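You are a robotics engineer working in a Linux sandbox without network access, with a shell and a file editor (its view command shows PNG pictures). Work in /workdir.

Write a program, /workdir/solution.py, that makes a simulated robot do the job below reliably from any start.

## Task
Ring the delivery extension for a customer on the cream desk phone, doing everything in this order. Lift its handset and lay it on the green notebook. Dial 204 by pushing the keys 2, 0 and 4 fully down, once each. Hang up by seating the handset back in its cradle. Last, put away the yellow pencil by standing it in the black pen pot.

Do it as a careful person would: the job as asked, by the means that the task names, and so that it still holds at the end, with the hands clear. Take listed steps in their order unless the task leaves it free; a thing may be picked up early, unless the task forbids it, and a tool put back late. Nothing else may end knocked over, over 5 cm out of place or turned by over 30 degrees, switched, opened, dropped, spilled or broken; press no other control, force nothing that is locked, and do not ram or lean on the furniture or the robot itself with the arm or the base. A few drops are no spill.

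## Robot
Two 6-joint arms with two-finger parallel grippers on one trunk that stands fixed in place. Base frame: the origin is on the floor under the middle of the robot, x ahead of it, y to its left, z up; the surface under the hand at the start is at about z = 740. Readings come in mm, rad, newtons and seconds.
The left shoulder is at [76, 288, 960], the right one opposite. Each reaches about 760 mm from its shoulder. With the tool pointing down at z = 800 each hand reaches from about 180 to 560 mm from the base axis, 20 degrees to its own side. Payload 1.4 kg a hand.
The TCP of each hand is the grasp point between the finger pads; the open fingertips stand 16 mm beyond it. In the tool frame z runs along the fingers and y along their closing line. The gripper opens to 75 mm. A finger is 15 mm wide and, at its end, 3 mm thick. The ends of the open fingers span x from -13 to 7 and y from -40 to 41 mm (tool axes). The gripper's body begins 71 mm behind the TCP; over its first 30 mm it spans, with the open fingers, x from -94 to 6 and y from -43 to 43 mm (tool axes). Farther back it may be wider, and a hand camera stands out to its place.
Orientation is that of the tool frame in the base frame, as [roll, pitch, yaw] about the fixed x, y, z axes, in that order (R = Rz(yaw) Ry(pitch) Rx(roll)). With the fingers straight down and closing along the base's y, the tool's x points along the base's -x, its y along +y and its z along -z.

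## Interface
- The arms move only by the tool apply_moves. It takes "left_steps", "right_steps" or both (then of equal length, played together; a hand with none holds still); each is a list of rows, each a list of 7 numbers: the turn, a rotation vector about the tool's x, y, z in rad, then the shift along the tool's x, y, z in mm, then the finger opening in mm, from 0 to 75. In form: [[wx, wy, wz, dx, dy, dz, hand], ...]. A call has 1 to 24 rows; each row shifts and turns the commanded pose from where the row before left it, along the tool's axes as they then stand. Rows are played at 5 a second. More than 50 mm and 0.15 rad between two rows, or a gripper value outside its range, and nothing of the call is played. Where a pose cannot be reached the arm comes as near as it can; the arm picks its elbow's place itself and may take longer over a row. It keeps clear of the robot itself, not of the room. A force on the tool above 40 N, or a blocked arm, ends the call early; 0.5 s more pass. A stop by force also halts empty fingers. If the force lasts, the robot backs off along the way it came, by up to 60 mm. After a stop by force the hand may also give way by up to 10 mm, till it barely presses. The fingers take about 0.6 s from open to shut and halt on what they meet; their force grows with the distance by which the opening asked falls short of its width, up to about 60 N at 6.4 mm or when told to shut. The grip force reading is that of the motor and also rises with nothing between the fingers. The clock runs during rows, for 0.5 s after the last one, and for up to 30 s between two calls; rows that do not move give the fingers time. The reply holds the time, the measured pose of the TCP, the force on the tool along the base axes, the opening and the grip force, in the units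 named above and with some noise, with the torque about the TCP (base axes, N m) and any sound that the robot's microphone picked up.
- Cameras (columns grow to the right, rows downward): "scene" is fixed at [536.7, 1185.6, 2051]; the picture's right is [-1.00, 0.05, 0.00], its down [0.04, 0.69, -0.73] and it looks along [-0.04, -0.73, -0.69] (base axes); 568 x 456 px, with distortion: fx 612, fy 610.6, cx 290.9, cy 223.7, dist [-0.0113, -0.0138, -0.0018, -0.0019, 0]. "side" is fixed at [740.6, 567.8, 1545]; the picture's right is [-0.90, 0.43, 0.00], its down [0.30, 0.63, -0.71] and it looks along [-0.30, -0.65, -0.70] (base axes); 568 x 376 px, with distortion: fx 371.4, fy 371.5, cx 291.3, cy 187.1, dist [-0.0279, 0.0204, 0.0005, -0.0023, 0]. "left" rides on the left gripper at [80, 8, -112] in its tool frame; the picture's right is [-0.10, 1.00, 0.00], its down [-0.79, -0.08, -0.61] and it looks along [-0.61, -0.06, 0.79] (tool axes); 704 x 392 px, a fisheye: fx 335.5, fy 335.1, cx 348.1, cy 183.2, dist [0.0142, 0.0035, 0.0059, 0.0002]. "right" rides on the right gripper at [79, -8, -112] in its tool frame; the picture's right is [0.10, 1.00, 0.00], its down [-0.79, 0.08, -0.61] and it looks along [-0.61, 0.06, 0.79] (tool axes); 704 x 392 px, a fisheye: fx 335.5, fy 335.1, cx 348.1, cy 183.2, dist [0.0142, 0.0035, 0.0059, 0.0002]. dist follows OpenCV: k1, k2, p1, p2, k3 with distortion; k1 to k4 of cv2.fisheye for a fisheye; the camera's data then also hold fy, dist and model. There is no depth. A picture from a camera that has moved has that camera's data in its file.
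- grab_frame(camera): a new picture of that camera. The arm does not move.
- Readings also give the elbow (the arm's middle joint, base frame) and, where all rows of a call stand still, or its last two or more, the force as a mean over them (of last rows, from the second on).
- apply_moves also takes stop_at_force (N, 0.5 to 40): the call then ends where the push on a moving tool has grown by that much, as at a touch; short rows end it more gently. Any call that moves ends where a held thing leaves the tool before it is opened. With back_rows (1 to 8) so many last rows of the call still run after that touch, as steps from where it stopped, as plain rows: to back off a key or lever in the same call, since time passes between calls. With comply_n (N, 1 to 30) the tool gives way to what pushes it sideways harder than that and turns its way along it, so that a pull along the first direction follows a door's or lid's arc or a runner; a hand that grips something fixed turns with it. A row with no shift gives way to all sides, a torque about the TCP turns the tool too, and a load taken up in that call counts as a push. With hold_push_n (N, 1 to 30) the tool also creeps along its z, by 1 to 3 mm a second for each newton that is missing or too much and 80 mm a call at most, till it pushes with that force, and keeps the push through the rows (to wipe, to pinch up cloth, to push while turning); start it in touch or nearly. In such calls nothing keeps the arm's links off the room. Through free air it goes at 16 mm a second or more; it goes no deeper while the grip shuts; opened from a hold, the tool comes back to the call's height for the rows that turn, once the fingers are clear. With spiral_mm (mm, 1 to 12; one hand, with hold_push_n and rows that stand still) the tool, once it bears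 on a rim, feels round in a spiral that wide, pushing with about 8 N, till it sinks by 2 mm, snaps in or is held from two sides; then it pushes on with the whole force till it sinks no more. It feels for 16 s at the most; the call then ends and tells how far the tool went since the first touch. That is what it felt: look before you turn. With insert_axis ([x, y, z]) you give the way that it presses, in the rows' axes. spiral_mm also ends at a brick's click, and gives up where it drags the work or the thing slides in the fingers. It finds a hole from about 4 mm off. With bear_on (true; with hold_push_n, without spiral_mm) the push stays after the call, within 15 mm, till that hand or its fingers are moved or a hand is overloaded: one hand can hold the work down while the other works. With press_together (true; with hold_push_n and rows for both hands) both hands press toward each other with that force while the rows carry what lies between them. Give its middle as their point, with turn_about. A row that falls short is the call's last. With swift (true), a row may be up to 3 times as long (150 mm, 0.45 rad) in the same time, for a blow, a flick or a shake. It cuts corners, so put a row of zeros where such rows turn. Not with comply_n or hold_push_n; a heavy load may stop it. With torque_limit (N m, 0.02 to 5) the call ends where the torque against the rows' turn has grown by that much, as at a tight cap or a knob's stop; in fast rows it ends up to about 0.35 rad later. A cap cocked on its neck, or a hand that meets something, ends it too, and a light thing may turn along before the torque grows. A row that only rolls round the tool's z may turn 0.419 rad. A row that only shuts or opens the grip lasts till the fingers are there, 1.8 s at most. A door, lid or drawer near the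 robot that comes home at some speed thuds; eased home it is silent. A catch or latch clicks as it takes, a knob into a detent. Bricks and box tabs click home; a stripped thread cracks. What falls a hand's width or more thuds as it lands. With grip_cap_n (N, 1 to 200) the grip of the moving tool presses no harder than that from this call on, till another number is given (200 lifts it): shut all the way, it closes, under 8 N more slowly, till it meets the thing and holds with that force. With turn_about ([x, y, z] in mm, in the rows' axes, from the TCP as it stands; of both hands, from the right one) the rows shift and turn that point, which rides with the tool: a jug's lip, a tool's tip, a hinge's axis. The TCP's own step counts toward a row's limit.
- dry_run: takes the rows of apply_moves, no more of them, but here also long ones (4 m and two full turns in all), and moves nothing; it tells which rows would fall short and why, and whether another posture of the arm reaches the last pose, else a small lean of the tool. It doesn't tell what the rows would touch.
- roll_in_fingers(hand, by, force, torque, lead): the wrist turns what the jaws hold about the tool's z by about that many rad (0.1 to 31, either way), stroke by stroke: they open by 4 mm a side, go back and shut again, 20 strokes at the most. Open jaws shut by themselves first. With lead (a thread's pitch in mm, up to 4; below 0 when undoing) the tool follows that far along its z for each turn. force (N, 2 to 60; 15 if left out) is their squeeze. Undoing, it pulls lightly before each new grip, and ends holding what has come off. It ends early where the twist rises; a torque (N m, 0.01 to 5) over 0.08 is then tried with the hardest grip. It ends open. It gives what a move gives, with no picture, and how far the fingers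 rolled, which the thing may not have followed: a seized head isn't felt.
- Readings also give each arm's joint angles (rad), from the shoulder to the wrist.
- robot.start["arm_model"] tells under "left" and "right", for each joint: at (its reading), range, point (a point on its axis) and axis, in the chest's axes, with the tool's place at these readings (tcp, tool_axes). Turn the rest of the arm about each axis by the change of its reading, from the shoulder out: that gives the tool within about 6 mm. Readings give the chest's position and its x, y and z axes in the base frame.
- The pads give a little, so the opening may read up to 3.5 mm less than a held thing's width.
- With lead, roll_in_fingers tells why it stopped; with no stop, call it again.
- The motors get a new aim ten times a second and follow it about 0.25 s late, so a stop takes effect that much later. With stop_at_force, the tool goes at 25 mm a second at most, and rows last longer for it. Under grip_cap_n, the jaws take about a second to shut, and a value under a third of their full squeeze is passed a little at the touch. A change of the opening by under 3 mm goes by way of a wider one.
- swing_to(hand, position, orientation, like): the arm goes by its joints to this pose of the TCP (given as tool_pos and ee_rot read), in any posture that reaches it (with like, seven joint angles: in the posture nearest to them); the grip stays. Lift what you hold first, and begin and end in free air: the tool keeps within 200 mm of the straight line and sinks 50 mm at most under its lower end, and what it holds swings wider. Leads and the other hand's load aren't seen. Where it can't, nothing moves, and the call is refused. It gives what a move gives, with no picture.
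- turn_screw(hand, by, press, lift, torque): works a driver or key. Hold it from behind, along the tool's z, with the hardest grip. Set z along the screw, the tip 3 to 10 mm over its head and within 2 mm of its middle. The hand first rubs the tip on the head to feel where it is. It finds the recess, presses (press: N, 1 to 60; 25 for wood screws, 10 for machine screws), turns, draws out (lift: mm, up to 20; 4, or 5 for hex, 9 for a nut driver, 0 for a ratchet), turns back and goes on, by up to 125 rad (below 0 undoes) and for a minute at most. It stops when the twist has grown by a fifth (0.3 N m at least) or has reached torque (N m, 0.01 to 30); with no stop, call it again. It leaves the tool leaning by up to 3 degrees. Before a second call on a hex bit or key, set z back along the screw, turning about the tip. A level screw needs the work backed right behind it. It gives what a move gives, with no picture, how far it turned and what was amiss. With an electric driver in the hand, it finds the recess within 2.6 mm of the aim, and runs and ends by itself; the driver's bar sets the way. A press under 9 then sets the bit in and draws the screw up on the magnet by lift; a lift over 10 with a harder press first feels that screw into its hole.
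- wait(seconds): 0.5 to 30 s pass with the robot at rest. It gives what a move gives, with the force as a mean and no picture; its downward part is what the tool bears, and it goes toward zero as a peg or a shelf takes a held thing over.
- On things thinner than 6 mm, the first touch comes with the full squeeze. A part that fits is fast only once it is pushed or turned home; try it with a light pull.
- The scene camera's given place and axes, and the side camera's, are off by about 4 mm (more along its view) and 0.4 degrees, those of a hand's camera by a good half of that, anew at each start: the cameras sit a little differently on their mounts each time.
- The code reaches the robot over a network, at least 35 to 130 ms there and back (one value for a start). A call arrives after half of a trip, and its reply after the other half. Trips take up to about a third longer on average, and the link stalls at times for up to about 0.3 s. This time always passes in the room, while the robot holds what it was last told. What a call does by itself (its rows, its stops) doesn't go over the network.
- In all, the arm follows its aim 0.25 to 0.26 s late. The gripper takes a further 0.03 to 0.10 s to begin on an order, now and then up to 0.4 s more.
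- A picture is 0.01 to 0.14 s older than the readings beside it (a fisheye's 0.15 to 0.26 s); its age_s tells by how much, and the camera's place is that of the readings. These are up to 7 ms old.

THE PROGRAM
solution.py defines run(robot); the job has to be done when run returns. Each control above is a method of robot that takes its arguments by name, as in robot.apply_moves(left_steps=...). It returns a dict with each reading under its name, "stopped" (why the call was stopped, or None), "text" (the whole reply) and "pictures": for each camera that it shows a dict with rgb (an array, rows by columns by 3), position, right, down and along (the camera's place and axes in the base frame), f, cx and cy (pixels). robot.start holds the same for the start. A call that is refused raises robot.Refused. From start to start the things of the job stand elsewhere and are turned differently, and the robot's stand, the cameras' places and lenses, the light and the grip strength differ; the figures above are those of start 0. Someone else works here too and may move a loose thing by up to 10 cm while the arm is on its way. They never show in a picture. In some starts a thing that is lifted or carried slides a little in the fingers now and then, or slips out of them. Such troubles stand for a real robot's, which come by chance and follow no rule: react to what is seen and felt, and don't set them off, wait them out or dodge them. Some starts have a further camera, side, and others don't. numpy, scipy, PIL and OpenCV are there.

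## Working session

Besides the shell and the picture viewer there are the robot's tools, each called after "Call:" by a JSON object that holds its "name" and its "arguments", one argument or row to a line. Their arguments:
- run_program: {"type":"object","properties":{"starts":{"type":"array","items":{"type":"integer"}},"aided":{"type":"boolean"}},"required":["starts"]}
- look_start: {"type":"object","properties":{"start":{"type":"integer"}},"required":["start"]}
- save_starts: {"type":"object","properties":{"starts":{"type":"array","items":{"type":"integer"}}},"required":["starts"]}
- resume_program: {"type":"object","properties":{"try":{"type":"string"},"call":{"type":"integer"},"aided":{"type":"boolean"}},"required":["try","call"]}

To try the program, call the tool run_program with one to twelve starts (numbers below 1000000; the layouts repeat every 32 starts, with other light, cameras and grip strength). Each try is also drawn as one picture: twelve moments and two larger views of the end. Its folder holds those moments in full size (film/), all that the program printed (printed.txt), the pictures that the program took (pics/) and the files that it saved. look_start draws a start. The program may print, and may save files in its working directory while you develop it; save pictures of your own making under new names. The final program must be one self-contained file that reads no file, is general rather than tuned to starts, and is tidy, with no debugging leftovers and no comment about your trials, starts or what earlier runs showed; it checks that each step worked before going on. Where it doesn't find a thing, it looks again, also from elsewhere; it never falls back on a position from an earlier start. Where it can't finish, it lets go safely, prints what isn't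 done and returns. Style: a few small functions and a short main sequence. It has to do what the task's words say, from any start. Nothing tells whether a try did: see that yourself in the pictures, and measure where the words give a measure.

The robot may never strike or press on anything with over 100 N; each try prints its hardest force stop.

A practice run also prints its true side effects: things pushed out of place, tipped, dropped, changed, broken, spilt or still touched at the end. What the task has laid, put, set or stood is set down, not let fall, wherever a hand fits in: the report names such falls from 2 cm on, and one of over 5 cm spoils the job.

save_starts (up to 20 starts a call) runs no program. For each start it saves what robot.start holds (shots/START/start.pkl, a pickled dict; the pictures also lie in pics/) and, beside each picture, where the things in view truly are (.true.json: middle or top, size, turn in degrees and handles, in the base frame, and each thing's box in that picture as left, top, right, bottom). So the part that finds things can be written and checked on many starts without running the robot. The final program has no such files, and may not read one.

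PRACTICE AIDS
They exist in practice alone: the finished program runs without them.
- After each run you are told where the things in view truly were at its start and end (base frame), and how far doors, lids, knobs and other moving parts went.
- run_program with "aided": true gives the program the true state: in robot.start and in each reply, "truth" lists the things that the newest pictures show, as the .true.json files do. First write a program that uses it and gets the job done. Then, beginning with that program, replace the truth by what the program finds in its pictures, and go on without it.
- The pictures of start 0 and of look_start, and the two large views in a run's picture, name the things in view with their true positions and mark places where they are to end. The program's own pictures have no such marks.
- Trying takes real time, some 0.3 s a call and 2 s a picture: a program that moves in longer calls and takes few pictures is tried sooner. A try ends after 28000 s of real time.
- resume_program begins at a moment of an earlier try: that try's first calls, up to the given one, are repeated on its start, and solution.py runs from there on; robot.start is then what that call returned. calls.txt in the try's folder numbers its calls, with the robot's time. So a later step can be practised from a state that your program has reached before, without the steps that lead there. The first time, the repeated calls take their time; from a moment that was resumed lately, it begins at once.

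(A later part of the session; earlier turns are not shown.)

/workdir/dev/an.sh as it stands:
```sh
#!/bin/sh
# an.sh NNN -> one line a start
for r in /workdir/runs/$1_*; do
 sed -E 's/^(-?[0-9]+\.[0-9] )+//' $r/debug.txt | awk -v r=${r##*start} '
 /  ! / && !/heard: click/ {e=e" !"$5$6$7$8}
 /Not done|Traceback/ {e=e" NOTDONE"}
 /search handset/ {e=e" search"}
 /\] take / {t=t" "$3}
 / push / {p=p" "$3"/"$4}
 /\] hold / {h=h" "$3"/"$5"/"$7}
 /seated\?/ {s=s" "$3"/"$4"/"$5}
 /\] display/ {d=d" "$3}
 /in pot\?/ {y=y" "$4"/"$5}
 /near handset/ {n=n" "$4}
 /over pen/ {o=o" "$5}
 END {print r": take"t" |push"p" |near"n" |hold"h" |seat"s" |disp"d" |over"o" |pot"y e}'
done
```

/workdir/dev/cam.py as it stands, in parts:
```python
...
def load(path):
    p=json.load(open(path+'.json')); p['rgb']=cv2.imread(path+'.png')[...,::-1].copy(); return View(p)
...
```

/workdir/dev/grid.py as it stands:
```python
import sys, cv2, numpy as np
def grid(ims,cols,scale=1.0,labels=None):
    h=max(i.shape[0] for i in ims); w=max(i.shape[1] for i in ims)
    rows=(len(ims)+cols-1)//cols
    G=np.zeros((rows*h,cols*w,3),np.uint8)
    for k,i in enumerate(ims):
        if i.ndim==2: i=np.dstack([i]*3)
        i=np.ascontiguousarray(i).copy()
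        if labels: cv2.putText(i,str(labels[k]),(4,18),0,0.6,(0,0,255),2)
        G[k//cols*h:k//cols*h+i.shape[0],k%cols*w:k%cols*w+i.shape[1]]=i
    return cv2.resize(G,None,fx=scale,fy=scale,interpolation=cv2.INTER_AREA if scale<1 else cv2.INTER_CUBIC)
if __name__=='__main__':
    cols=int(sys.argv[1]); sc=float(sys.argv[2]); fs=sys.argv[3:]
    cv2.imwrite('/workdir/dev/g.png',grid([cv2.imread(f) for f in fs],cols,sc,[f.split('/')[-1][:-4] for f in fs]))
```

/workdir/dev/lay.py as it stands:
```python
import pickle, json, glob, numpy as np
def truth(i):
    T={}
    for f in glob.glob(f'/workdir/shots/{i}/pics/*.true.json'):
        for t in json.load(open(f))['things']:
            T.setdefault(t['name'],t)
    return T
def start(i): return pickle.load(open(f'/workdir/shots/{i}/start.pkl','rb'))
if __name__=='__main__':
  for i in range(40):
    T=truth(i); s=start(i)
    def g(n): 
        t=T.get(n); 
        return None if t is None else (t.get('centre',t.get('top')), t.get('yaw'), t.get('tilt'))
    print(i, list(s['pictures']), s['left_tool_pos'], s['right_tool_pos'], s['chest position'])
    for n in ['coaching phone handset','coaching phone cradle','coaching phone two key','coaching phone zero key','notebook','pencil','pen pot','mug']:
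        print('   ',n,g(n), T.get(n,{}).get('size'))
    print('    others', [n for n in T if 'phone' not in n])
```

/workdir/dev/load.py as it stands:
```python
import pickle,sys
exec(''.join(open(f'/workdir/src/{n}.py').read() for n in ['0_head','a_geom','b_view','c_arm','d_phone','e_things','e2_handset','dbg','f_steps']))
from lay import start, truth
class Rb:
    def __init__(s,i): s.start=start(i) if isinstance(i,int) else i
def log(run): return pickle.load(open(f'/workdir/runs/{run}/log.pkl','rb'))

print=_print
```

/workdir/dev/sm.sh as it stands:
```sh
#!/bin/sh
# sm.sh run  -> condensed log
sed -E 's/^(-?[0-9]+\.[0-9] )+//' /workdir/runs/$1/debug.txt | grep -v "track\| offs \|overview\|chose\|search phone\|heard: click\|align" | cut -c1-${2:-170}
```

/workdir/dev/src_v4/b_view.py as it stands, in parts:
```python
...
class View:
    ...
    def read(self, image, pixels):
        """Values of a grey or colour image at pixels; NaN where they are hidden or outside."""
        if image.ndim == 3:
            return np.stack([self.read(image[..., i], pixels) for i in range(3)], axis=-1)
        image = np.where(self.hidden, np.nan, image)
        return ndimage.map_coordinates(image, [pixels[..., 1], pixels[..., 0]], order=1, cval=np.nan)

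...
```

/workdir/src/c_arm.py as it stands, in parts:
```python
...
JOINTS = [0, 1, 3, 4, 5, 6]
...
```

```bash
cd /workdir; dev/an.sh 024; for s in 238 242; do echo == $s; dev/sm.sh 024_start$s 130 | sed -n '/lay_handset/,/stow_pencil/p' | grep -v "text height\|under green"; done
```

```text
236: take 41.6 41.6 6.0 |push 5/3.51 5/4.52 5/3.89 |near 0.76 0.75 |hold 0.78/-0.0/-1.0 |seat True/0.77/0.53 |disp 0.24 |over 0.63 |pot 0.89/0.17
237: take 41.6 41.6 6.2 |push 4/4.92 5/5.01 4/5.45 |near 0.8 0.77 |hold 0.79/1.0/2.0 |seat True/0.64/0.56 |disp 0.07 |over 0.61 |pot 0.77/0.15
238: take 41.6 43.4 41.6 41.6 6.1 |push 4/5.37 4/3.6 4/4.1 |near 0.76 0.69 0.78 0.69 |hold 0.75/-1.0/4.0 0.8/1.0/3.0 |seat False/0.72/33.83 True/0.76/0.54 |disp 0.02 0.01 |over 0.66 |pot 0.83/0.17
239: take 41.5 41.5 6.0 |push 5/4.37 4/4.44 4/4.86 |near 0.71 0.58 |hold 0.76/-0.0/1.0 |seat True/0.81/1.47 |disp 0.13 |over 0.69 |pot 0.68/0.18
240: take 41.5 41.5 6.2 |push 5/4.44 4/5.62 5/4.89 |near 0.73 0.74 |hold 0.79/-0.0/0.0 |seat True/0.66/0.34 |disp -0.06 |over 0.65 |pot 0.77/0.12
241: take 41.5 41.8 6.0 |push 5/4.15 4/3.91 4/4.12 |near 0.75 0.78 |hold 0.71/1.0/0.0 |seat True/0.78/0.57 |disp -0.13 |over 0.67 |pot 0.86/0.15
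242: take 41.5 41.5 41.5 41.5 41.5 41.5 6.0 |push 5/4.02 5/4.61 5/4.24 4/4.25 4/4.93 4/4.57 |near 0.76 0.62 0.75 0.79 0.73 0.74 |hold 0.74/-1.0/-3.0 0.75/-1.0/-3.0 0.74/-2.0/-2.0 |seat True/0.8/0.35 True/0.8/0.49 True/0.63/0.59 |disp -0.09 0.04 0.22 |over 0.69 |pot 0.89/0.16 search search
243: take 41.6 41.6 5.9 |push 4/4.32 5/4.09 5/3.88 |near 0.74 0.84 |hold 0.77/0.0/1.0 |seat True/0.78/1.36 |disp -0.06 |over 0.72 |pot 0.87/0.17
244: take 41.4 41.4 6.1 |push 4/5.05 5/3.68 4/4.02 |near 0.74 0.71 |hold 0.78/0.0/2.0 |seat True/0.69/1.21 |disp 0.12 |over 0.66 |pot 0.78/0.16
245: take 41.6 41.6 5.5 |push 5/3.53 4/3.72 5/4.35 |near 0.76 0.72 |hold 0.79/-1.0/2.0 |seat True/0.74/0.4 |disp 0.21 |over 0.63 |pot 0.88/0.15
== 238
[37] ===== lay_handset
[43] inspect green notebook 0.95 ([439.0, 141.0], 60) None
[63] at grasp [-1.7  1.1 -1.4]
[65] take 41.6
[83] touch [-0.3  0.7  8.2]
[85] let go at [440.9 140.6 762.6]
[91] on notebook? handset 0.91 [438.  136.6 753. ] 45 0 err None
[91] place notebook
[91] ===== ring
[123]  push 4 5.37 [-0.4  3.5 -1.9]
[146]  push 4 3.6 [-0.3  0.6  0.2]
[171]  push 4 4.1 [-1.3  0.6 -0.6]
[183] ===== hang_up
[187] on notebook? handset 0.98 [436.8 134.2 753.1] 44 0 err None
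[187] place notebook
[192] near handset 0.76 [435.4 135.8 756.4] 45 2 err None
[195] near handset 0.69 [435.  136.2 755.1] 44 0 err None
[201] take 43.4
[210] hold 0.75 tip -1.0 sunk 4.0
[228] touch [26.6 -4.  -0.3] yaw 3
[231] slide [28.2 -5.   2.2]
[233] let go at [769.8  86.5 869.1]
[240] seated? False 0.72 33.83 rough 0.78 [np.float64(0.57), np.float64(0.72)]
[240] seat handset 0.72 [749.4  87.1 842.6] 0 50 err None
[241] display 0.02
[247] inspect green notebook 0.94 ([439.0, 141.0], 60) None
[263] at grasp [30.3  2.7  0.8]
[269] take 41.6
[290] touch [ 2.  -1.4  2.8]
[292] let go at [440.8 138.8 756.5]
[298] on notebook? handset 0.93 [439.7 137.5 753. ] 44 0 err None
[298] place notebook
[302] near handset 0.78 [441.  138.7 753.4] 44 1 err None
[305] near handset 0.69 [439.9 140.  753.4] 44 0 err None
[308] take 41.6
[319] hold 0.8 tip 1.0 sunk 3.0
[336] touch [18.7  0.6  2.1] yaw 3
[347] slide [2.5 0.6 5. ]
[349] let go at [751.9  93.  851.8]
[355] seated? True 0.76 0.54 rough 0.83 [np.float64(0.76), np.float64(0.31)]
[355] seat handset 0.76 [750.4  87.6 842.6] 0 50 err None
[356] display 0.01
[356] ===== stow_pencil
== 242
[33] ===== lay_handset
[39] inspect green notebook 0.95 ([362.0, 302.0], 35) None
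[52] at grasp [-0.4 -0.3 -0.5]
[55] take 41.5
[71] touch [ 0.7  0.1 11.7]
[73] let go at [365.3 302.7 766.5]
[79] on notebook? handset 0.74 [366.3 294.4 753. ] 19 0 err None
[79] place notebook
[79] ===== ring
[107]  push 5 4.02 [ 0.1  0.8 -0.7]
[128]  push 5 4.61 [-1.4 -0.8 -1.4]
[144] on notebook? handset 0.76 [366.3 293.6 753. ] 18 0 err None
[144] place notebook
[148] near handset 0.76 [366.4 299.7 760.7] 19 2 err None
[151] near handset 0.62 [365.5 302.5 757. ] 19 0 err None
[154] take 41.5
[161] hold 0.74 tip -1.0 sunk -3.0
[183] touch [16.1  0.4 -0.8] yaw 3
[190] slide [7.9 0.6 1.6]
[192] let go at [707.6 144.8 855. ]
[200] seated? True 0.8 0.35 rough 0.81 [np.float64(0.8), np.float64(0.55)]
[200] seat handset 0.8 [699.8 138.6 842.7] -1 50 err None
[201] display -0.09
[207] inspect green notebook 0.95 ([362.0, 302.0], 35) None
[221] at grasp [-0.   0.7 -1.6]
[226] take 41.5
[243] touch [2.1 0.  9.3]
[245] let go at [364.8 303.7 763.5]
[251] on notebook? handset 0.68 [360.8 292.  753. ] 18 0 err None
[251] place notebook
[273]  push 5 4.24 [ 0.4 -0.8 -0.5]
[289] on notebook? handset 0.3 [358.7 299.  753. ] 12 0 err None
[298] search handset 0.81 [358.9 296.6 762.4] 18 0 err None
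[301] on notebook? handset 0.69 [360.5 292.1 752.9] 18 0 err None
[301] place notebook
[305] near handset 0.75 [358.9 296.6 759.6] 19 1 err None
[308] near handset 0.79 [357.9 300.1 758.5] 19 3 err None
[311] take 41.5
[319] hold 0.75 tip -1.0 sunk -3.0
[338] touch [21.2 -1.3  0.8] yaw 3
[350] slide [-0.5 -0.9  2.2]
[352] let go at [700.9 144.7 846.4]
[360] seated? True 0.8 0.49 rough 0.85 [np.float64(0.8), np.float64(0.52)]
[360] seat handset 0.8 [699.8 139.1 842.2] -1 50 err None
[361] display 0.04
[367] inspect green notebook 0.95 ([362.0, 298.0], 35) None
[381] at grasp [ 0.7 -1.8 -0.3]
[387] take 41.5
[407] touch [3.1 1.1 3.1]
[409] let go at [366.8 299.  756.9]
[415] on notebook? handset 0.56 [366.2 294.7 753. ] 18 1 err None
[415] place notebook
[442]  push 4 4.25 [ 0.   2.1 -1.7]
[468]  push 4 4.93 [-0.6  2.1 -1.1]
[489]  push 4 4.57 [-1.   4.4 -1.4]
[499] ===== hang_up
[503] on notebook? handset 0.47 [366.4 294.4 753. ] 17 1 err None
[512] search handset 0.77 [362.2 286.2 755. ] 19 -1 err None
[515] on notebook? handset 0.69 [368.2 286.4 753. ] 18 0 err None
[515] place notebook
[520] near handset 0.73 [360.4 291.5 758.6] 19 3 err None
[523] near handset 0.74 [359.7 293.8 756.9] 19 3 err None
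[525] take 41.5
[536] hold 0.74 tip -2.0 sunk -2.0
[552] touch [26.1 -0.7  5.1] yaw 3
[564] slide [4.9 0.8 6.4]
[566] let go at [701.4 145.7 853.2]
[571] seated? True 0.63 0.59 rough 0.64 [np.float64(0.63), np.float64(0.44)]
[571] seat handset 0.63 [700.3 137.5 843.5] -2 50 err None
[572] display 0.22
[572] ===== stow_pencil
```

```bash
cd /workdir; sed -E 's/^(-?[0-9]+\.[0-9] )+//' runs/024_start242/debug.txt | grep "text height\| push\|right offs" | cut -c1-130 | head -60; echo; for r in runs/02[24]_*; do grep -h "text height" $r/debug.txt | sed -E 's/.*height //' | tr '\n' ' '; echo ${r##*start}; done; cat dev/vw.py
```

```text
[86] right offs [-0.  -0.1 -0.  -1.2 -0.   0. ] [-5.1 -0.   1. ] phone [658.8  49.8 809.5] 2.6
[91] right offs [-0.   0.2 -0.1 -0.8 -0.4  1.3] [-3.1 -2.   2.9] phone [664.5  37.6 810.6] 0.9
[96] right offs [-0.   0.3 -0.1 -0.7 -0.4  1.6] [-2.7 -2.3  3.5] phone [664.6  36.4 810.5] 0.6
[96] text height 36.69
[107]  push 5 4.02 [ 0.1  0.8 -0.7]
[113] right offs [-0.   0.3 -0.1 -0.7 -0.5  1.6] [-2.7 -2.4  3.5] phone [662.9  38.8 810.2] 0.7
[113] text height 26.26
[116] right offs [-0.   0.3 -0.1 -0.7  0.2  2.1] [-2.6 -1.   3.7] phone [663.6  39.2 810.2] 1.0
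[116] text height 26.19
[128]  push 5 4.61 [-1.4 -0.8 -1.4]
[137] right offs [-0.   0.4 -0.1 -0.6  0.5  2.3] [-2.5 -0.4  3.8] phone [664.7  37.9 810.9] 0.3
[137] text height 10.49
[201] text height 12.31
[258] right offs [-0.   0.4 -0.1 -0.6  0.5  2.4] [-2.4 -0.3  3.9] phone [666.5  35.7 810.1] -0.6
[262] right offs [-0.   0.4 -0.1 -0.6  0.6  2.5] [-2.3 -0.3  4. ] phone [666.4  35.6 810. ] -0.8
[262] text height 36.66
[273]  push 5 4.24 [ 0.4 -0.8 -0.5]
[282] right offs [-0.   0.4 -0.1 -0.6  0.6  2.6] [-2.3 -0.2  4. ] phone [665.6  37.8 810.9] -0.5
[282] text height 22.04
[361] text height 12.13
[424] right offs [-0.   0.4 -0.1 -0.6  0.6  2.6] [-2.3 -0.2  4.1] phone [666.2  36.  809.6] -0.7
[430] right offs [-0.   0.4 -0.1 -0.6  0.6  2.6] [-2.3 -0.2  4.3] phone [666.2  36.4 811. ] -0.8
[430] text height 36.78
[442]  push 4 4.25 [ 0.   2.1 -1.7]
[451] right offs [-0.   0.4 -0.1 -0.6  0.6  2.7] [-2.3 -0.2  4.3] phone [665.5  38.2 810.7] -0.7
[451] text height 26.14
[456] right offs [ 0.   0.  -0.  -0.2  0.9  3. ] [-0.8  0.4  1.1] phone [667.1  36.4 810.3] -0.5
[456] text height 26.08
[468]  push 4 4.93 [-0.6  2.1 -1.1]
[474] right offs [ 0.  -0.  -0.  -0.1  1.1  3.1] [-0.6  0.7  0.9] phone [666.9  37.1 809.4] -0.6
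[474] text height 21.76
[477] right offs [ 0.  -0.  -0.  -0.2  1.   3. ] [-0.7  0.6  0.9] phone [666.6  37.6 809.7] -0.8
[477] text height 21.59
[489]  push 4 4.57 [-1.   4.4 -1.4]
[496] right offs [ 0.   0.  -0.  -0.2  0.9  2.9] [-0.8  0.5  0.9] phone [667.3  36.3 810.3] -0.8
[496] text height 13.35
[572] text height 13.12

36.68 26.28 25.78 21.89 21.55 13.72 12.24 224
36.65 25.98 25.6 21.62 21.71 13.62 12.25 225
36.78 26.17 26.31 21.83 21.7 13.55 12.25 226
36.7 26.17 26.16 21.81 21.58 13.34 11.73 227
37.03 26.48 26.6 22.24 22.19 13.83 14.06 228
37.24 27.13 26.75 22.59 22.89 14.38 11.92 229
36.69 26.06 25.87 21.58 21.61 13.48 12.59 230
36.8 26.37 26.01 22.09 22.09 13.78 12.73 231
36.5 25.97 25.39 21.38 21.59 13.59 12.43 232
36.77 26.17 26.09 21.88 21.77 13.37 12.63 233
36.54 26.13 25.56 21.81 21.83 13.67 11.82 234
36.62 26.18 26.13 21.74 21.63 13.36 11.4 235
36.66 26.11 26.18 21.71 21.75 13.55 12.91 236
36.81 26.18 25.88 21.84 21.92 13.4 11.9 237
36.7 26.19 26.31 21.7 21.67 13.45 11.71 238
36.98 26.48 26.28 21.88 21.75 13.91 13.71 239
36.81 26.1 25.87 21.79 21.85 13.54 11.83 240
36.82 26.21 25.81 21.79 21.77 14.02 11.83 241
36.69 26.26 26.19 10.49 12.31 36.66 22.04 12.13 36.78 26.14 26.08 21.76 21.59 13.35 13.12 242
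36.67 26.08 26.13 21.59 21.56 13.34 12.38 243
36.79 26.29 26.05 22.01 21.91 13.81 14.1 244
36.62 26.06 25.92 21.79 21.56 13.46 12.72 245
exec(open('load.py').read())
from grid import grid
ims=[];lab=[]
cols,sc=int(sys.argv[1]),float(sys.argv[2])
for a in sys.argv[3:]:
    run,ns=a.split(':'); L=log(run)
    for n in map(int,ns.split(',')):
        v=min(L['views'],key=lambda v:abs(v['n']-n)); ims.append(v['picture']['rgb'][...,::-1]); lab.append(f"{run[9:]}:{v['n']}")
cv2.imwrite('g.png',grid(ims,cols,sc,lab))
```

```bash
cd /workdir/dev; cat load.py; python3 vw.py 2 1.0 024_start242:116,137,262,282,451,474
```

```text
import pickle,sys
exec(''.join(open(f'/workdir/src/{n}.py').read() for n in ['0_head','a_geom','b_view','c_arm','d_phone','e_things','e2_handset','dbg','f_steps']))
from lay import start, truth
class Rb:
    def __init__(s,i): s.start=start(i) if isinstance(i,int) else i
def log(run): return pickle.load(open(f'/workdir/runs/{run}/log.pkl','rb'))

print=_print
```

View /workdir/dev/g.png

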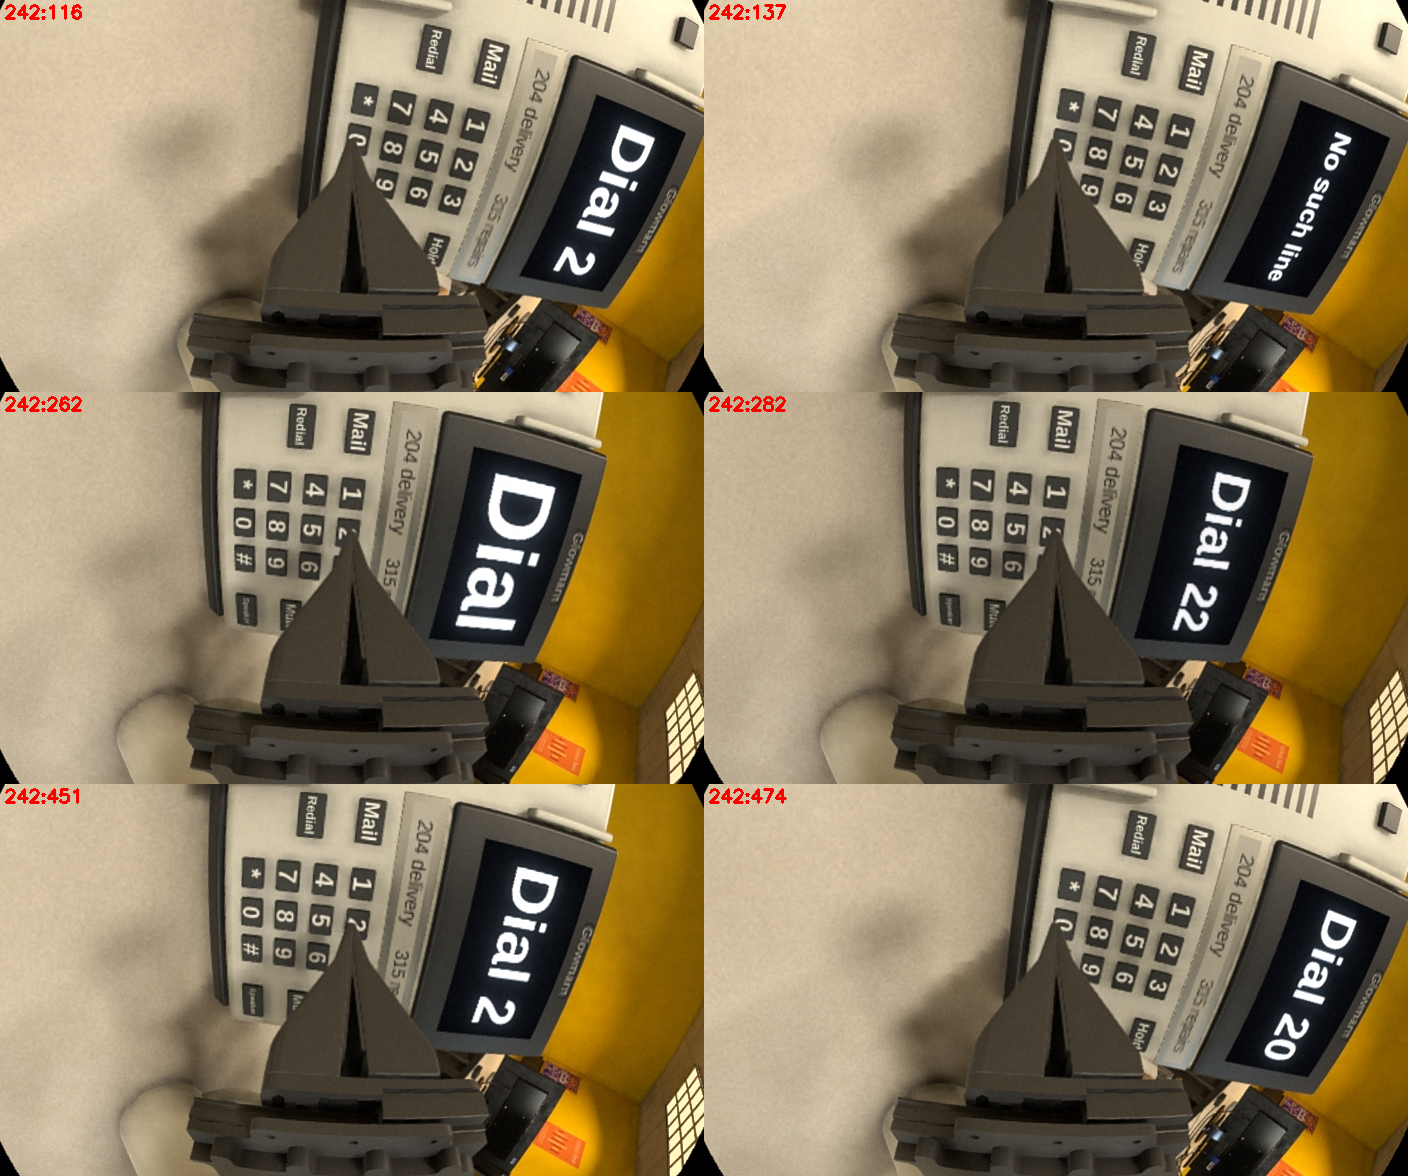

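```bash
cd /workdir/dev; cat > kp.py <<'E'
exec(open('load.py').read())
run=sys.argv[1]; L=log(run)
np.set_printoptions(precision=2,suppress=True,linewidth=200)
for rng in sys.argv[2:]:
    a,b=map(int,rng.split('-'))
    v=[v for v in L['views'] if v['n']<=a][-1]; P=v['phone']; side=v['side']
    ref=None
    for i in range(a-1,b):
        n,k,o=L['log'][i]
        if n!='apply_moves': continue
        p=np.array(o[f'{side}_tool_pos']); R=Rotation.from_euler('xyz',o[f'{side}_ee_rot']).as_matrix(); tip=p+R@[-3,0,16]
        if ref is None: ref=tip
        r=np.array(k[f'{side}_steps'])
        print(i+1,round(o['time'],1),len(r),'cmd',P[:3,:3].T@R@r[:,3:6].sum(0),'tip',P[:3,:3].T@(tip-ref),'q',np.array(o[f'{side}_joint angles'])[JOINTS]*1000,'F',P[:3,:3].T@o[f'{side}_wrist_force'],[x for x in o['text'].split('\n') if 'heard' in x])
    print()
E
python3 kp.py 024_start242 119-131 264-276 432-445
```

```text
119 135.6 1 cmd [ 0.15 -1.71 -2.18] tip [0. 0. 0.] q [ 494. 1192.  916.  412. 1641. 1876.] F [ 4.65 -5.39 10.31] []
120 136.3 1 cmd [-0.01  0.   -1.3 ] tip [ 0.   -0.01 -0.14] q [ 494. 1192.  916.  412. 1641. 1876.] F [ 1.52 -2.6   5.42] []
121 137.1 1 cmd [-0.  -0.  -1.3] tip [-0.28 -0.73 -2.71] q [ 494. 1203.  904.  414. 1641. 1876.] F [ 5.34 -5.81 10.5 ] []
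122 137.9 1 cmd [-0.01  0.01 -1.29] tip [-1.51  0.7  -4.35] q [ 494. 1213.  888.  414. 1641. 1876.] F [ 2.9  -4.15  6.49] []
123 138.6 1 cmd [-0.01  0.01 -1.29] tip [-1.31  0.7  -4.34] q [ 492. 1213.  888.  414. 1639. 1876.] F [ 2.72 -3.75  5.25] []
124 139.4 1 cmd [-0.01  0.01 -1.29] tip [-1.79  0.82 -5.14] q [ 492. 1220.  873.  422. 1639. 1876.] F [ 3.98 -4.9   7.71] ['heard: click']
125 140.3 1 cmd [-0.01  0.01 -1.3 ] tip [-1.7   0.81 -5.28] q [ 492. 1222.  871.  424. 1637. 1874.] F [ 4.39 -3.88  7.27] []
126 141.1 1 cmd [-0.01 -0.   -1.3 ] tip [-2.05  0.91 -5.77] q [ 492. 1230.  852.  438. 1637. 1874.] F [ 4.26 -4.2   9.35] []
127 141.8 1 cmd [-0.   -0.01 -1.3 ] tip [-1.86  0.76 -6.1 ] q [ 490. 1236.  840.  450. 1634. 1871.] F [ 7.66 -7.63 15.93] []
128 142.6 1 cmd [ 0.   -0.02 -1.29] tip [-1.96  0.94 -6.04] q [ 490. 1237.  836.  454. 1634. 1871.] F [ 4.05 -3.82 10.45] []
129 143.4 1 cmd [-3.71 24.72 39.4 ] tip [-0.16 10.07 17.93] q [ 497. 1136.  942.  456. 1635. 1876.] F [-4.08  4.21 -8.29] []
130 144.3 2 cmd [ 1.54 -0.89  7.89] tip [ 1.99 13.9  26.12] q [ 499. 1093. 1000.  435. 1642. 1883.] F [-3.1   4.3  -6.37] []
131 145.3 2 cmd [ -1.27 -23.15 -17.3 ] tip [-1.61 10.95 21.02] q [ 506. 1100. 1021.  384. 1651. 1888.] F [0.2  2.89 0.61] []

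264 287.9 2 cmd [-1.17 -0.94 -5.73] tip [0. 0. 0.] q [ 483. 1164.  904.  279. 1710. 1854.] F [ 0.81 -0.69  0.98] []
265 288.7 1 cmd [ 0.52 -1.71 -1.07] tip [ 0.2  -0.01 -0.14] q [ 483. 1164.  904.  279. 1710. 1854.] F [-0.72  1.39 -1.04] []
266 289.4 1 cmd [ 0.01 -0.01 -1.29] tip [ 1.8  -1.84 -2.34] q [ 480. 1173.  892.  291. 1705. 1854.] F [-1.81  1.74 -0.21] []
267 290.2 1 cmd [-0.01  0.01 -1.3 ] tip [ 1.69 -3.   -3.44] q [ 480. 1176.  888.  291. 1705. 1854.] F [ 3.58 -2.96  6.2 ] []
268 290.9 1 cmd [-0.    0.01 -1.31] tip [ 0.87 -3.36 -6.1 ] q [ 480. 1189.  874.  291. 1705. 1854.] F [ 5.84 -6.21  9.31] []
269 291.8 1 cmd [ 0.01  0.   -1.29] tip [ 0.56 -2.66 -6.65] q [ 478. 1196.  859.  300. 1705. 1854.] F [ 0.02 -0.67  1.27] ['heard: click']
270 292.6 1 cmd [-0.01  0.01 -1.31] tip [ 0.65 -2.91 -6.7 ] q [ 478. 1197.  855.  307. 1703. 1854.] F [ 4.22 -4.28  8.87] []
271 293.4 1 cmd [ 0.01 -0.01 -1.28] tip [ 0.93 -3.03 -7.05] q [ 478. 1201.  850.  309. 1702. 1854.] F [ 7.6  -8.05 14.  ] []
272 294.2 1 cmd [-0.01  0.   -1.31] tip [ 0.82 -2.85 -6.99] q [ 478. 1203.  845.  314. 1702. 1854.] F [ 4.82 -4.85  8.77] []
273 294.9 1 cmd [-0.  -0.  -1.3] tip [ 0.92 -2.77 -7.14] q [ 476. 1206.  833.  325. 1698. 1852.] F [ 4.42 -4.85  8.77] []
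274 295.7 1 cmd [-1.61 23.94 38.63] tip [ 3.47  6.36 16.36] q [ 483. 1110.  925.  342. 1703. 1861.] F [ -7.87   8.03 -11.02] []
275 296.8 2 cmd [-0.67  0.05  6.71] tip [ 2.78  9.34 23.63] q [ 489. 1073.  979.  311. 1710. 1861.] F [ -6.26   7.63 -10.85] []
276 297.7 2 cmd [ -1.48 -22.36 -17.91] tip [ 0.36  8.24 18.14] q [ 490. 1082. 1002.  251. 1716. 1861.] F [ 4.19 -2.56  6.65] []

432 471.9 2 cmd [  2.16  -9.28 -11.52] tip [0. 0. 0.] q [ 485. 1161.  923.  276. 1712. 1854.] F [ 1.55 -1.19  3.93] []
433 472.7 1 cmd [-1.05  5.32  1.21] tip [0.14 6.21 0.29] q [ 480. 1168.  895.  290. 1703. 1850.] F [ 5.43 -5.33  8.1 ] []
434 473.4 1 cmd [ 0.01 -0.   -1.29] tip [-0.18  6.98 -0.13] q [ 480. 1171.  887.  291. 1703. 1850.] F [ 7.19 -8.32 11.69] []
435 474.2 1 cmd [ 0.01 -0.   -1.29] tip [-0.42  8.13 -0.51] q [ 478. 1175.  881.  291. 1702. 1848.] F [ 4.41 -4.89  6.79] []
436 474.9 1 cmd [ 0.02 -0.01 -1.28] tip [-0.83  7.97 -2.2 ] q [ 478. 1183.  867.  295. 1702. 1848.] F [ 0.75 -1.6   3.47] []
437 475.7 1 cmd [ 0.    0.01 -1.3 ] tip [-0.75  7.63 -3.66] q [ 478. 1190.  860.  297. 1702. 1848.] F [ 2.8  -3.16  7.22] []
438 476.5 1 cmd [ 0.01 -0.01 -1.28] tip [-1.15  7.49 -4.28] q [ 478. 1194.  853.  298. 1702. 1848.] F [ 2.72 -4.71  7.36] []
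439 477.2 1 cmd [ 0.01 -0.01 -1.28] tip [-0.98  7.49 -4.78] q [ 476. 1199.  845.  304. 1700. 1847.] F [ 3.91 -3.8   7.83] ['heard: click']
440 478.0 1 cmd [ 0.   0.  -1.3] tip [-0.98  7.38 -5.48] q [ 476. 1204.  831.  316. 1698. 1847.] F [ 5.12 -4.41  8.09] []
441 478.8 1 cmd [ 0.01 -0.01 -1.29] tip [-1.27  7.42 -5.91] q [ 476. 1210.  819.  325. 1698. 1847.] F [ 5.03 -4.43  8.59] []
442 479.5 1 cmd [ 0.01 -0.02 -1.29] tip [-1.18  7.46 -6.2 ] q [ 475. 1216.  803.  340. 1695. 1843.] F [ 6.27 -5.5  11.58] []
443 480.5 1 cmd [-1.12 20.18 36.4 ] tip [ 2.07 12.83 16.01] q [ 482. 1119.  913.  344. 1698. 1847.] F [ -7.09   8.07 -12.16] []
444 481.4 2 cmd [-0.35 -2.87  8.  ] tip [ 2.   11.59 23.85] q [ 490. 1073.  988.  307. 1716. 1861.] F [ -5.67   6.91 -10.94] []
445 482.4 2 cmd [ -2.42 -17.71 -15.62] tip [-1.27 15.58 21.83] q [ 492. 1077. 1002.  257. 1714. 1857.] F [ 2.77 -1.31  5.63] []
```

```bash
cd /workdir; cat runs/0*/debug.txt | grep -o "heard: [a-z, ]*" | sort | uniq -c; for r in runs/0*; do [ -f $r/debug.txt ] || continue; c=$(grep -c "heard: click" $r/debug.txt); p=$(grep -c " push " $r/debug.txt); [ $p -gt 0 ] && [ $c -ne 3 -o $p -ne 3 ] && echo $r clicks $c pushes $p $(grep -h "text height" $r/debug.txt | sed -E 's/.*height //' | tr '\n' ' '); done; python3 - <<'E'
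import pickle
L=pickle.load(open('/workdir/runs/024_start242/log.pkl','rb'))['log']
print(L[268][2]['text']); print(L[273][2]['text'])
E
grep -n "click" runs/024_start242/calls.txt | head
```

```text
    609 heard: click
      3 heard: click, click
      1 heard: click, click, click, click
      3 heard: thud
runs/009_start0 clicks 4 pushes 30
runs/009_start4 clicks 5 pushes 22
runs/010_start1 clicks 4 pushes 26
runs/010_start10 clicks 4 pushes 28
runs/010_start15 clicks 5 pushes 33
runs/010_start17 clicks 4 pushes 22
runs/010_start26 clicks 4 pushes 32
runs/010_start3 clicks 4 pushes 29
runs/010_start5 clicks 4 pushes 27
runs/010_start8 clicks 5 pushes 24
runs/011_start1 clicks 4 pushes 25
runs/011_start15 clicks 4 pushes 24
runs/011_start26 clicks 4 pushes 25
runs/011_start5 clicks 4 pushes 23
runs/013_start13 clicks 3 pushes 19
runs/013_start19 clicks 3 pushes 17
runs/015_start101 clicks 4 pushes 3 36.66 26.07 25.66 21.69 21.55 13.58
runs/015_start102 clicks 4 pushes 3 36.55 25.96 25.6 21.56 21.39 13.39
runs/015_start103 clicks 6 pushes 3 36.74 26.26 25.8 21.82 21.69 13.65
runs/015_start104 clicks 5 pushes 3 36.71 26.15 25.44 21.52 21.72 13.5
runs/015_start105 clicks 5 pushes 3 36.84 26.3 26.07 21.94 22.07 13.69
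runs/015_start106 clicks 4 pushes 3 36.63 26.16 25.72 21.61 21.54 13.63
runs/015_start107 clicks 5 pushes 3 36.68 26.11 26.2 21.73 21.65 13.47
runs/016_start108 clicks 4 pushes 3 36.55 25.86 25.97 21.38 21.55 13.15 11.66
runs/016_start109 clicks 4 pushes 3 36.64 25.98 25.34 21.56 21.46 13.39 12.15
runs/016_start110 clicks 4 pushes 3 36.6 26.06 26.16 21.62 21.58 13.33 11.66
runs/016_start111 clicks 4 pushes 3 36.82 26.31 26.28 21.88 21.78 13.93 13.95
runs/016_start112 clicks 6 pushes 3 36.74 26.15 25.61 21.81 21.77 13.54 11.32
runs/016_start113 clicks 6 pushes 3 12.02 11.64 37.0 26.45 26.08 22.01 21.89 14.06 12.6
runs/017_start114 clicks 4 pushes 3 37.36 26.87 26.86 22.46 22.48 14.26 12.35
runs/017_start115 clicks 4 pushes 3 36.84 26.27 26.25 21.87 21.7 13.6 13.27
runs/017_start116 clicks 4 pushes 3 36.89 26.39 25.93 21.87 21.68 13.78 13.25
runs/017_start117 clicks 4 pushes 3 36.94 26.38 26.38 21.98 22.07 13.8 12.68
runs/017_start118 clicks 5 pushes 3 36.96 26.54 26.27 22.12 22.18 14.12 11.82
runs/017_start120 clicks 4 pushes 3 36.85 26.25 26.34 21.8 21.79 13.62 13.24
runs/017_start121 clicks 4 pushes 3 36.54 26.03 25.59 21.6 21.77 13.62 11.44
runs/018_start119 clicks 4 pushes 3 36.61 26.0 26.02 21.47 21.65 13.18 13.26
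runs/018_start132 clicks 4 pushes 3 36.8 26.18 26.04 21.68 21.77 13.36
runs/018_start136 clicks 5 pushes 3 36.4 25.85 25.2 21.19 21.46 13.32 11.16
runs/018_start151 clicks 6 pushes 3 36.71 26.2 26.11 21.65 21.6 13.32 12.94
runs/018_start155 clicks 4 pushes 3 36.83 26.31 25.65 21.71 21.6 13.47 11.29
runs/018_start158 clicks 5 pushes 3 36.62 25.89 25.81 21.48 21.34 13.11 14.16
runs/018_start183 clicks 4 pushes 3 36.89 26.44 26.26 22.01 22.08 13.84 12.91
runs/019_start122 clicks 4 pushes 3 36.79 26.22 26.29 21.8 21.74 13.55 12.96
runs/019_start123 clicks 4 pushes 3 36.7 26.09 25.69 21.52 21.73 13.3 12.51
runs/019_start124 clicks 4 pushes 3 36.42 25.97 25.46 21.41 21.59 13.3 11.42
runs/019_start125 clicks 4 pushes 3 36.75 26.11 26.29 21.75 21.64 13.4 12.13
runs/019_start126 clicks 4 pushes 3 36.64 26.07 26.04 21.5 21.73 13.32 13.14
runs/019_start132 clicks 5 pushes 3 36.77 26.29 26.08 21.8 21.78 13.6 13.0
runs/020_start127 clicks 4 pushes 3 36.74 26.19 25.95 21.91 21.86 13.93 11.58
runs/020_start128 clicks 4 pushes 3 36.62 26.1 25.69 21.56 21.59 13.24 11.4
runs/020_start129 clicks 4 pushes 3 36.6 26.29 25.78 21.74 21.81 13.91 11.77
runs/020_start130 clicks 4 pushes 3 36.86 26.27 26.39 21.85 21.75 13.61 12.88
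runs/020_start131 clicks 4 pushes 3 37.01 26.42 26.14 21.82 21.8 13.69 12.62
runs/020_start133 clicks 4 pushes 3 36.46 25.94 25.58 21.46 21.3 13.33 12.28
runs/021_start129 clicks 4 pushes 3 36.61 26.12 25.69 21.81 21.79 13.93 11.59
runs/021_start131 clicks 4 pushes 3 36.84 26.39 26.28 21.95 21.87 13.67 12.49
runs/021_start133 clicks 4 pushes 3 36.43 25.92 25.67 21.56 21.55 13.28 11.47
runs/022_start224 clicks 4 pushes 3 36.68 26.28 25.78 21.89 21.55 13.72 12.24
runs/022_start225 clicks 4 pushes 3 36.65 25.98 25.6 21.62 21.71 13.62 12.25
runs/022_start226 clicks 4 pushes 3 36.78 26.17 26.31 21.83 21.7 13.55 12.25
runs/022_start227 clicks 4 pushes 3 36.7 26.17 26.16 21.81 21.58 13.34 11.73
runs/022_start228 clicks 4 pushes 3 37.03 26.48 26.6 22.24 22.19 13.83 14.06
runs/022_start229 clicks 4 pushes 3 37.24 27.13 26.75 22.59 22.89 14.38 11.92
runs/022_start230 clicks 4 pushes 3 36.69 26.06 25.87 21.58 21.61 13.48 12.59
runs/022_start231 clicks 4 pushes 3 36.8 26.37 26.01 22.09 22.09 13.78 12.73
runs/022_start232 clicks 4 pushes 3 36.5 25.97 25.39 21.38 21.59 13.59 12.43
runs/022_start233 clicks 4 pushes 3 36.77 26.17 26.09 21.88 21.77 13.37 12.63
runs/022_start234 clicks 4 pushes 3 36.54 26.13 25.56 21.81 21.83 13.67 11.82
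runs/022_start235 clicks 4 pushes 3 36.62 26.18 26.13 21.74 21.63 13.36 11.4
runs/024_start236 clicks 4 pushes 3 36.66 26.11 26.18 21.71 21.75 13.55 12.91
runs/024_start237 clicks 4 pushes 3 36.81 26.18 25.88 21.84 21.92 13.4 11.9
runs/024_start238 clicks 6 pushes 3 36.7 26.19 26.31 21.7 21.67 13.45 11.71
runs/024_start239 clicks 4 pushes 3 36.98 26.48 26.28 21.88 21.75 13.91 13.71
runs/024_start240 clicks 4 pushes 3 36.81 26.1 25.87 21.79 21.85 13.54 11.83
runs/024_start241 clicks 5 pushes 3 36.82 26.21 25.81 21.79 21.77 14.02 11.83
runs/024_start242 clicks 9 pushes 6 36.69 26.26 26.19 10.49 12.31 36.66 22.04 12.13 36.78 26.14 26.08 21.76 21.59 13.35 13.12
runs/024_start243 clicks 4 pushes 3 36.67 26.08 26.13 21.59 21.56 13.34 12.38
runs/024_start244 clicks 4 pushes 3 36.79 26.29 26.05 22.01 21.91 13.81 14.1
runs/024_start245 clicks 4 pushes 3 36.62 26.06 25.92 21.79 21.56 13.46 12.72
time: 291.8
left_tool_pos: [284.1, 316.1, 1093.3]
left_ee_rot: [-3.109, 0.724, -3.124]
left_wrist_force: [1.3, -1.7, -0.4]
left_torque: [-0.02, 0.1, 0.07]
left_opening: 63.5
left_grip_force: 0.2
left_joint angles: [-0.136, -0.569, 0.0, 1.883, 1.11, 1.459, -0.091]
left_elbow: [-61.3, 282.9, 1182.1]
right_tool_pos: [665.1, 36.4, 831.8]
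right_ee_rot: [2.353, -0.106, 1.756]
right_wrist_force: [-1.4, 0.0, 0.3]
right_torque: [-0.02, -0.06, -0.1]
right_opening: 0.0
right_grip_force: 36.2
right_joint angles: [0.478, 1.196, 0.0, 0.859, 0.3, 1.705, 1.854]
right_elbow: [296.1, -178.0, 1057.1]
right joints allow a turn about the tool's z of: [0.175, -0.698]
chest position: [-0.0, -0.0, 960.1]
chest axes: [[1.0, 0.0, 0.0001], [0.0, 1.0, 0.0], [-0.0001, 0.0, 1.0]]
heard: click
time: 295.7
left_tool_pos: [284.1, 316.1, 1093.4]
left_ee_rot: [-3.109, 0.724, -3.124]
left_wrist_force: [1.7, -1.1, -0.9]
left_torque: [-0.03, 0.06, 0.01]
left_opening: 63.5
left_grip_force: 0.1
left_joint angles: [-0.136, -0.569, 0.0, 1.883, 1.11, 1.459, -0.091]
left_elbow: [-61.3, 282.9, 1182.1]
right_tool_pos: [653.4, 33.7, 853.7]
right_ee_rot: [2.373, -0.106, 1.754]
right_wrist_force: [13.7, 7.7, -0.9]
right_torque: [-0.09, 0.07, 0.08]
right_opening: 0.0
right_grip_force: 35.7
right_joint angles: [0.483, 1.11, 0.0, 0.925, 0.342, 1.703, 1.861]
right_elbow: [287.0, -181.0, 1078.2]
right joints allow a turn about the tool's z of: [0.175, -0.873]
chest position: [0.1, -0.0, 960.1]
chest axes: [[1.0, 0.0, 0.0], [0.0, 1.0, 0.0], [0.0, 0.0, 1.0]]
```

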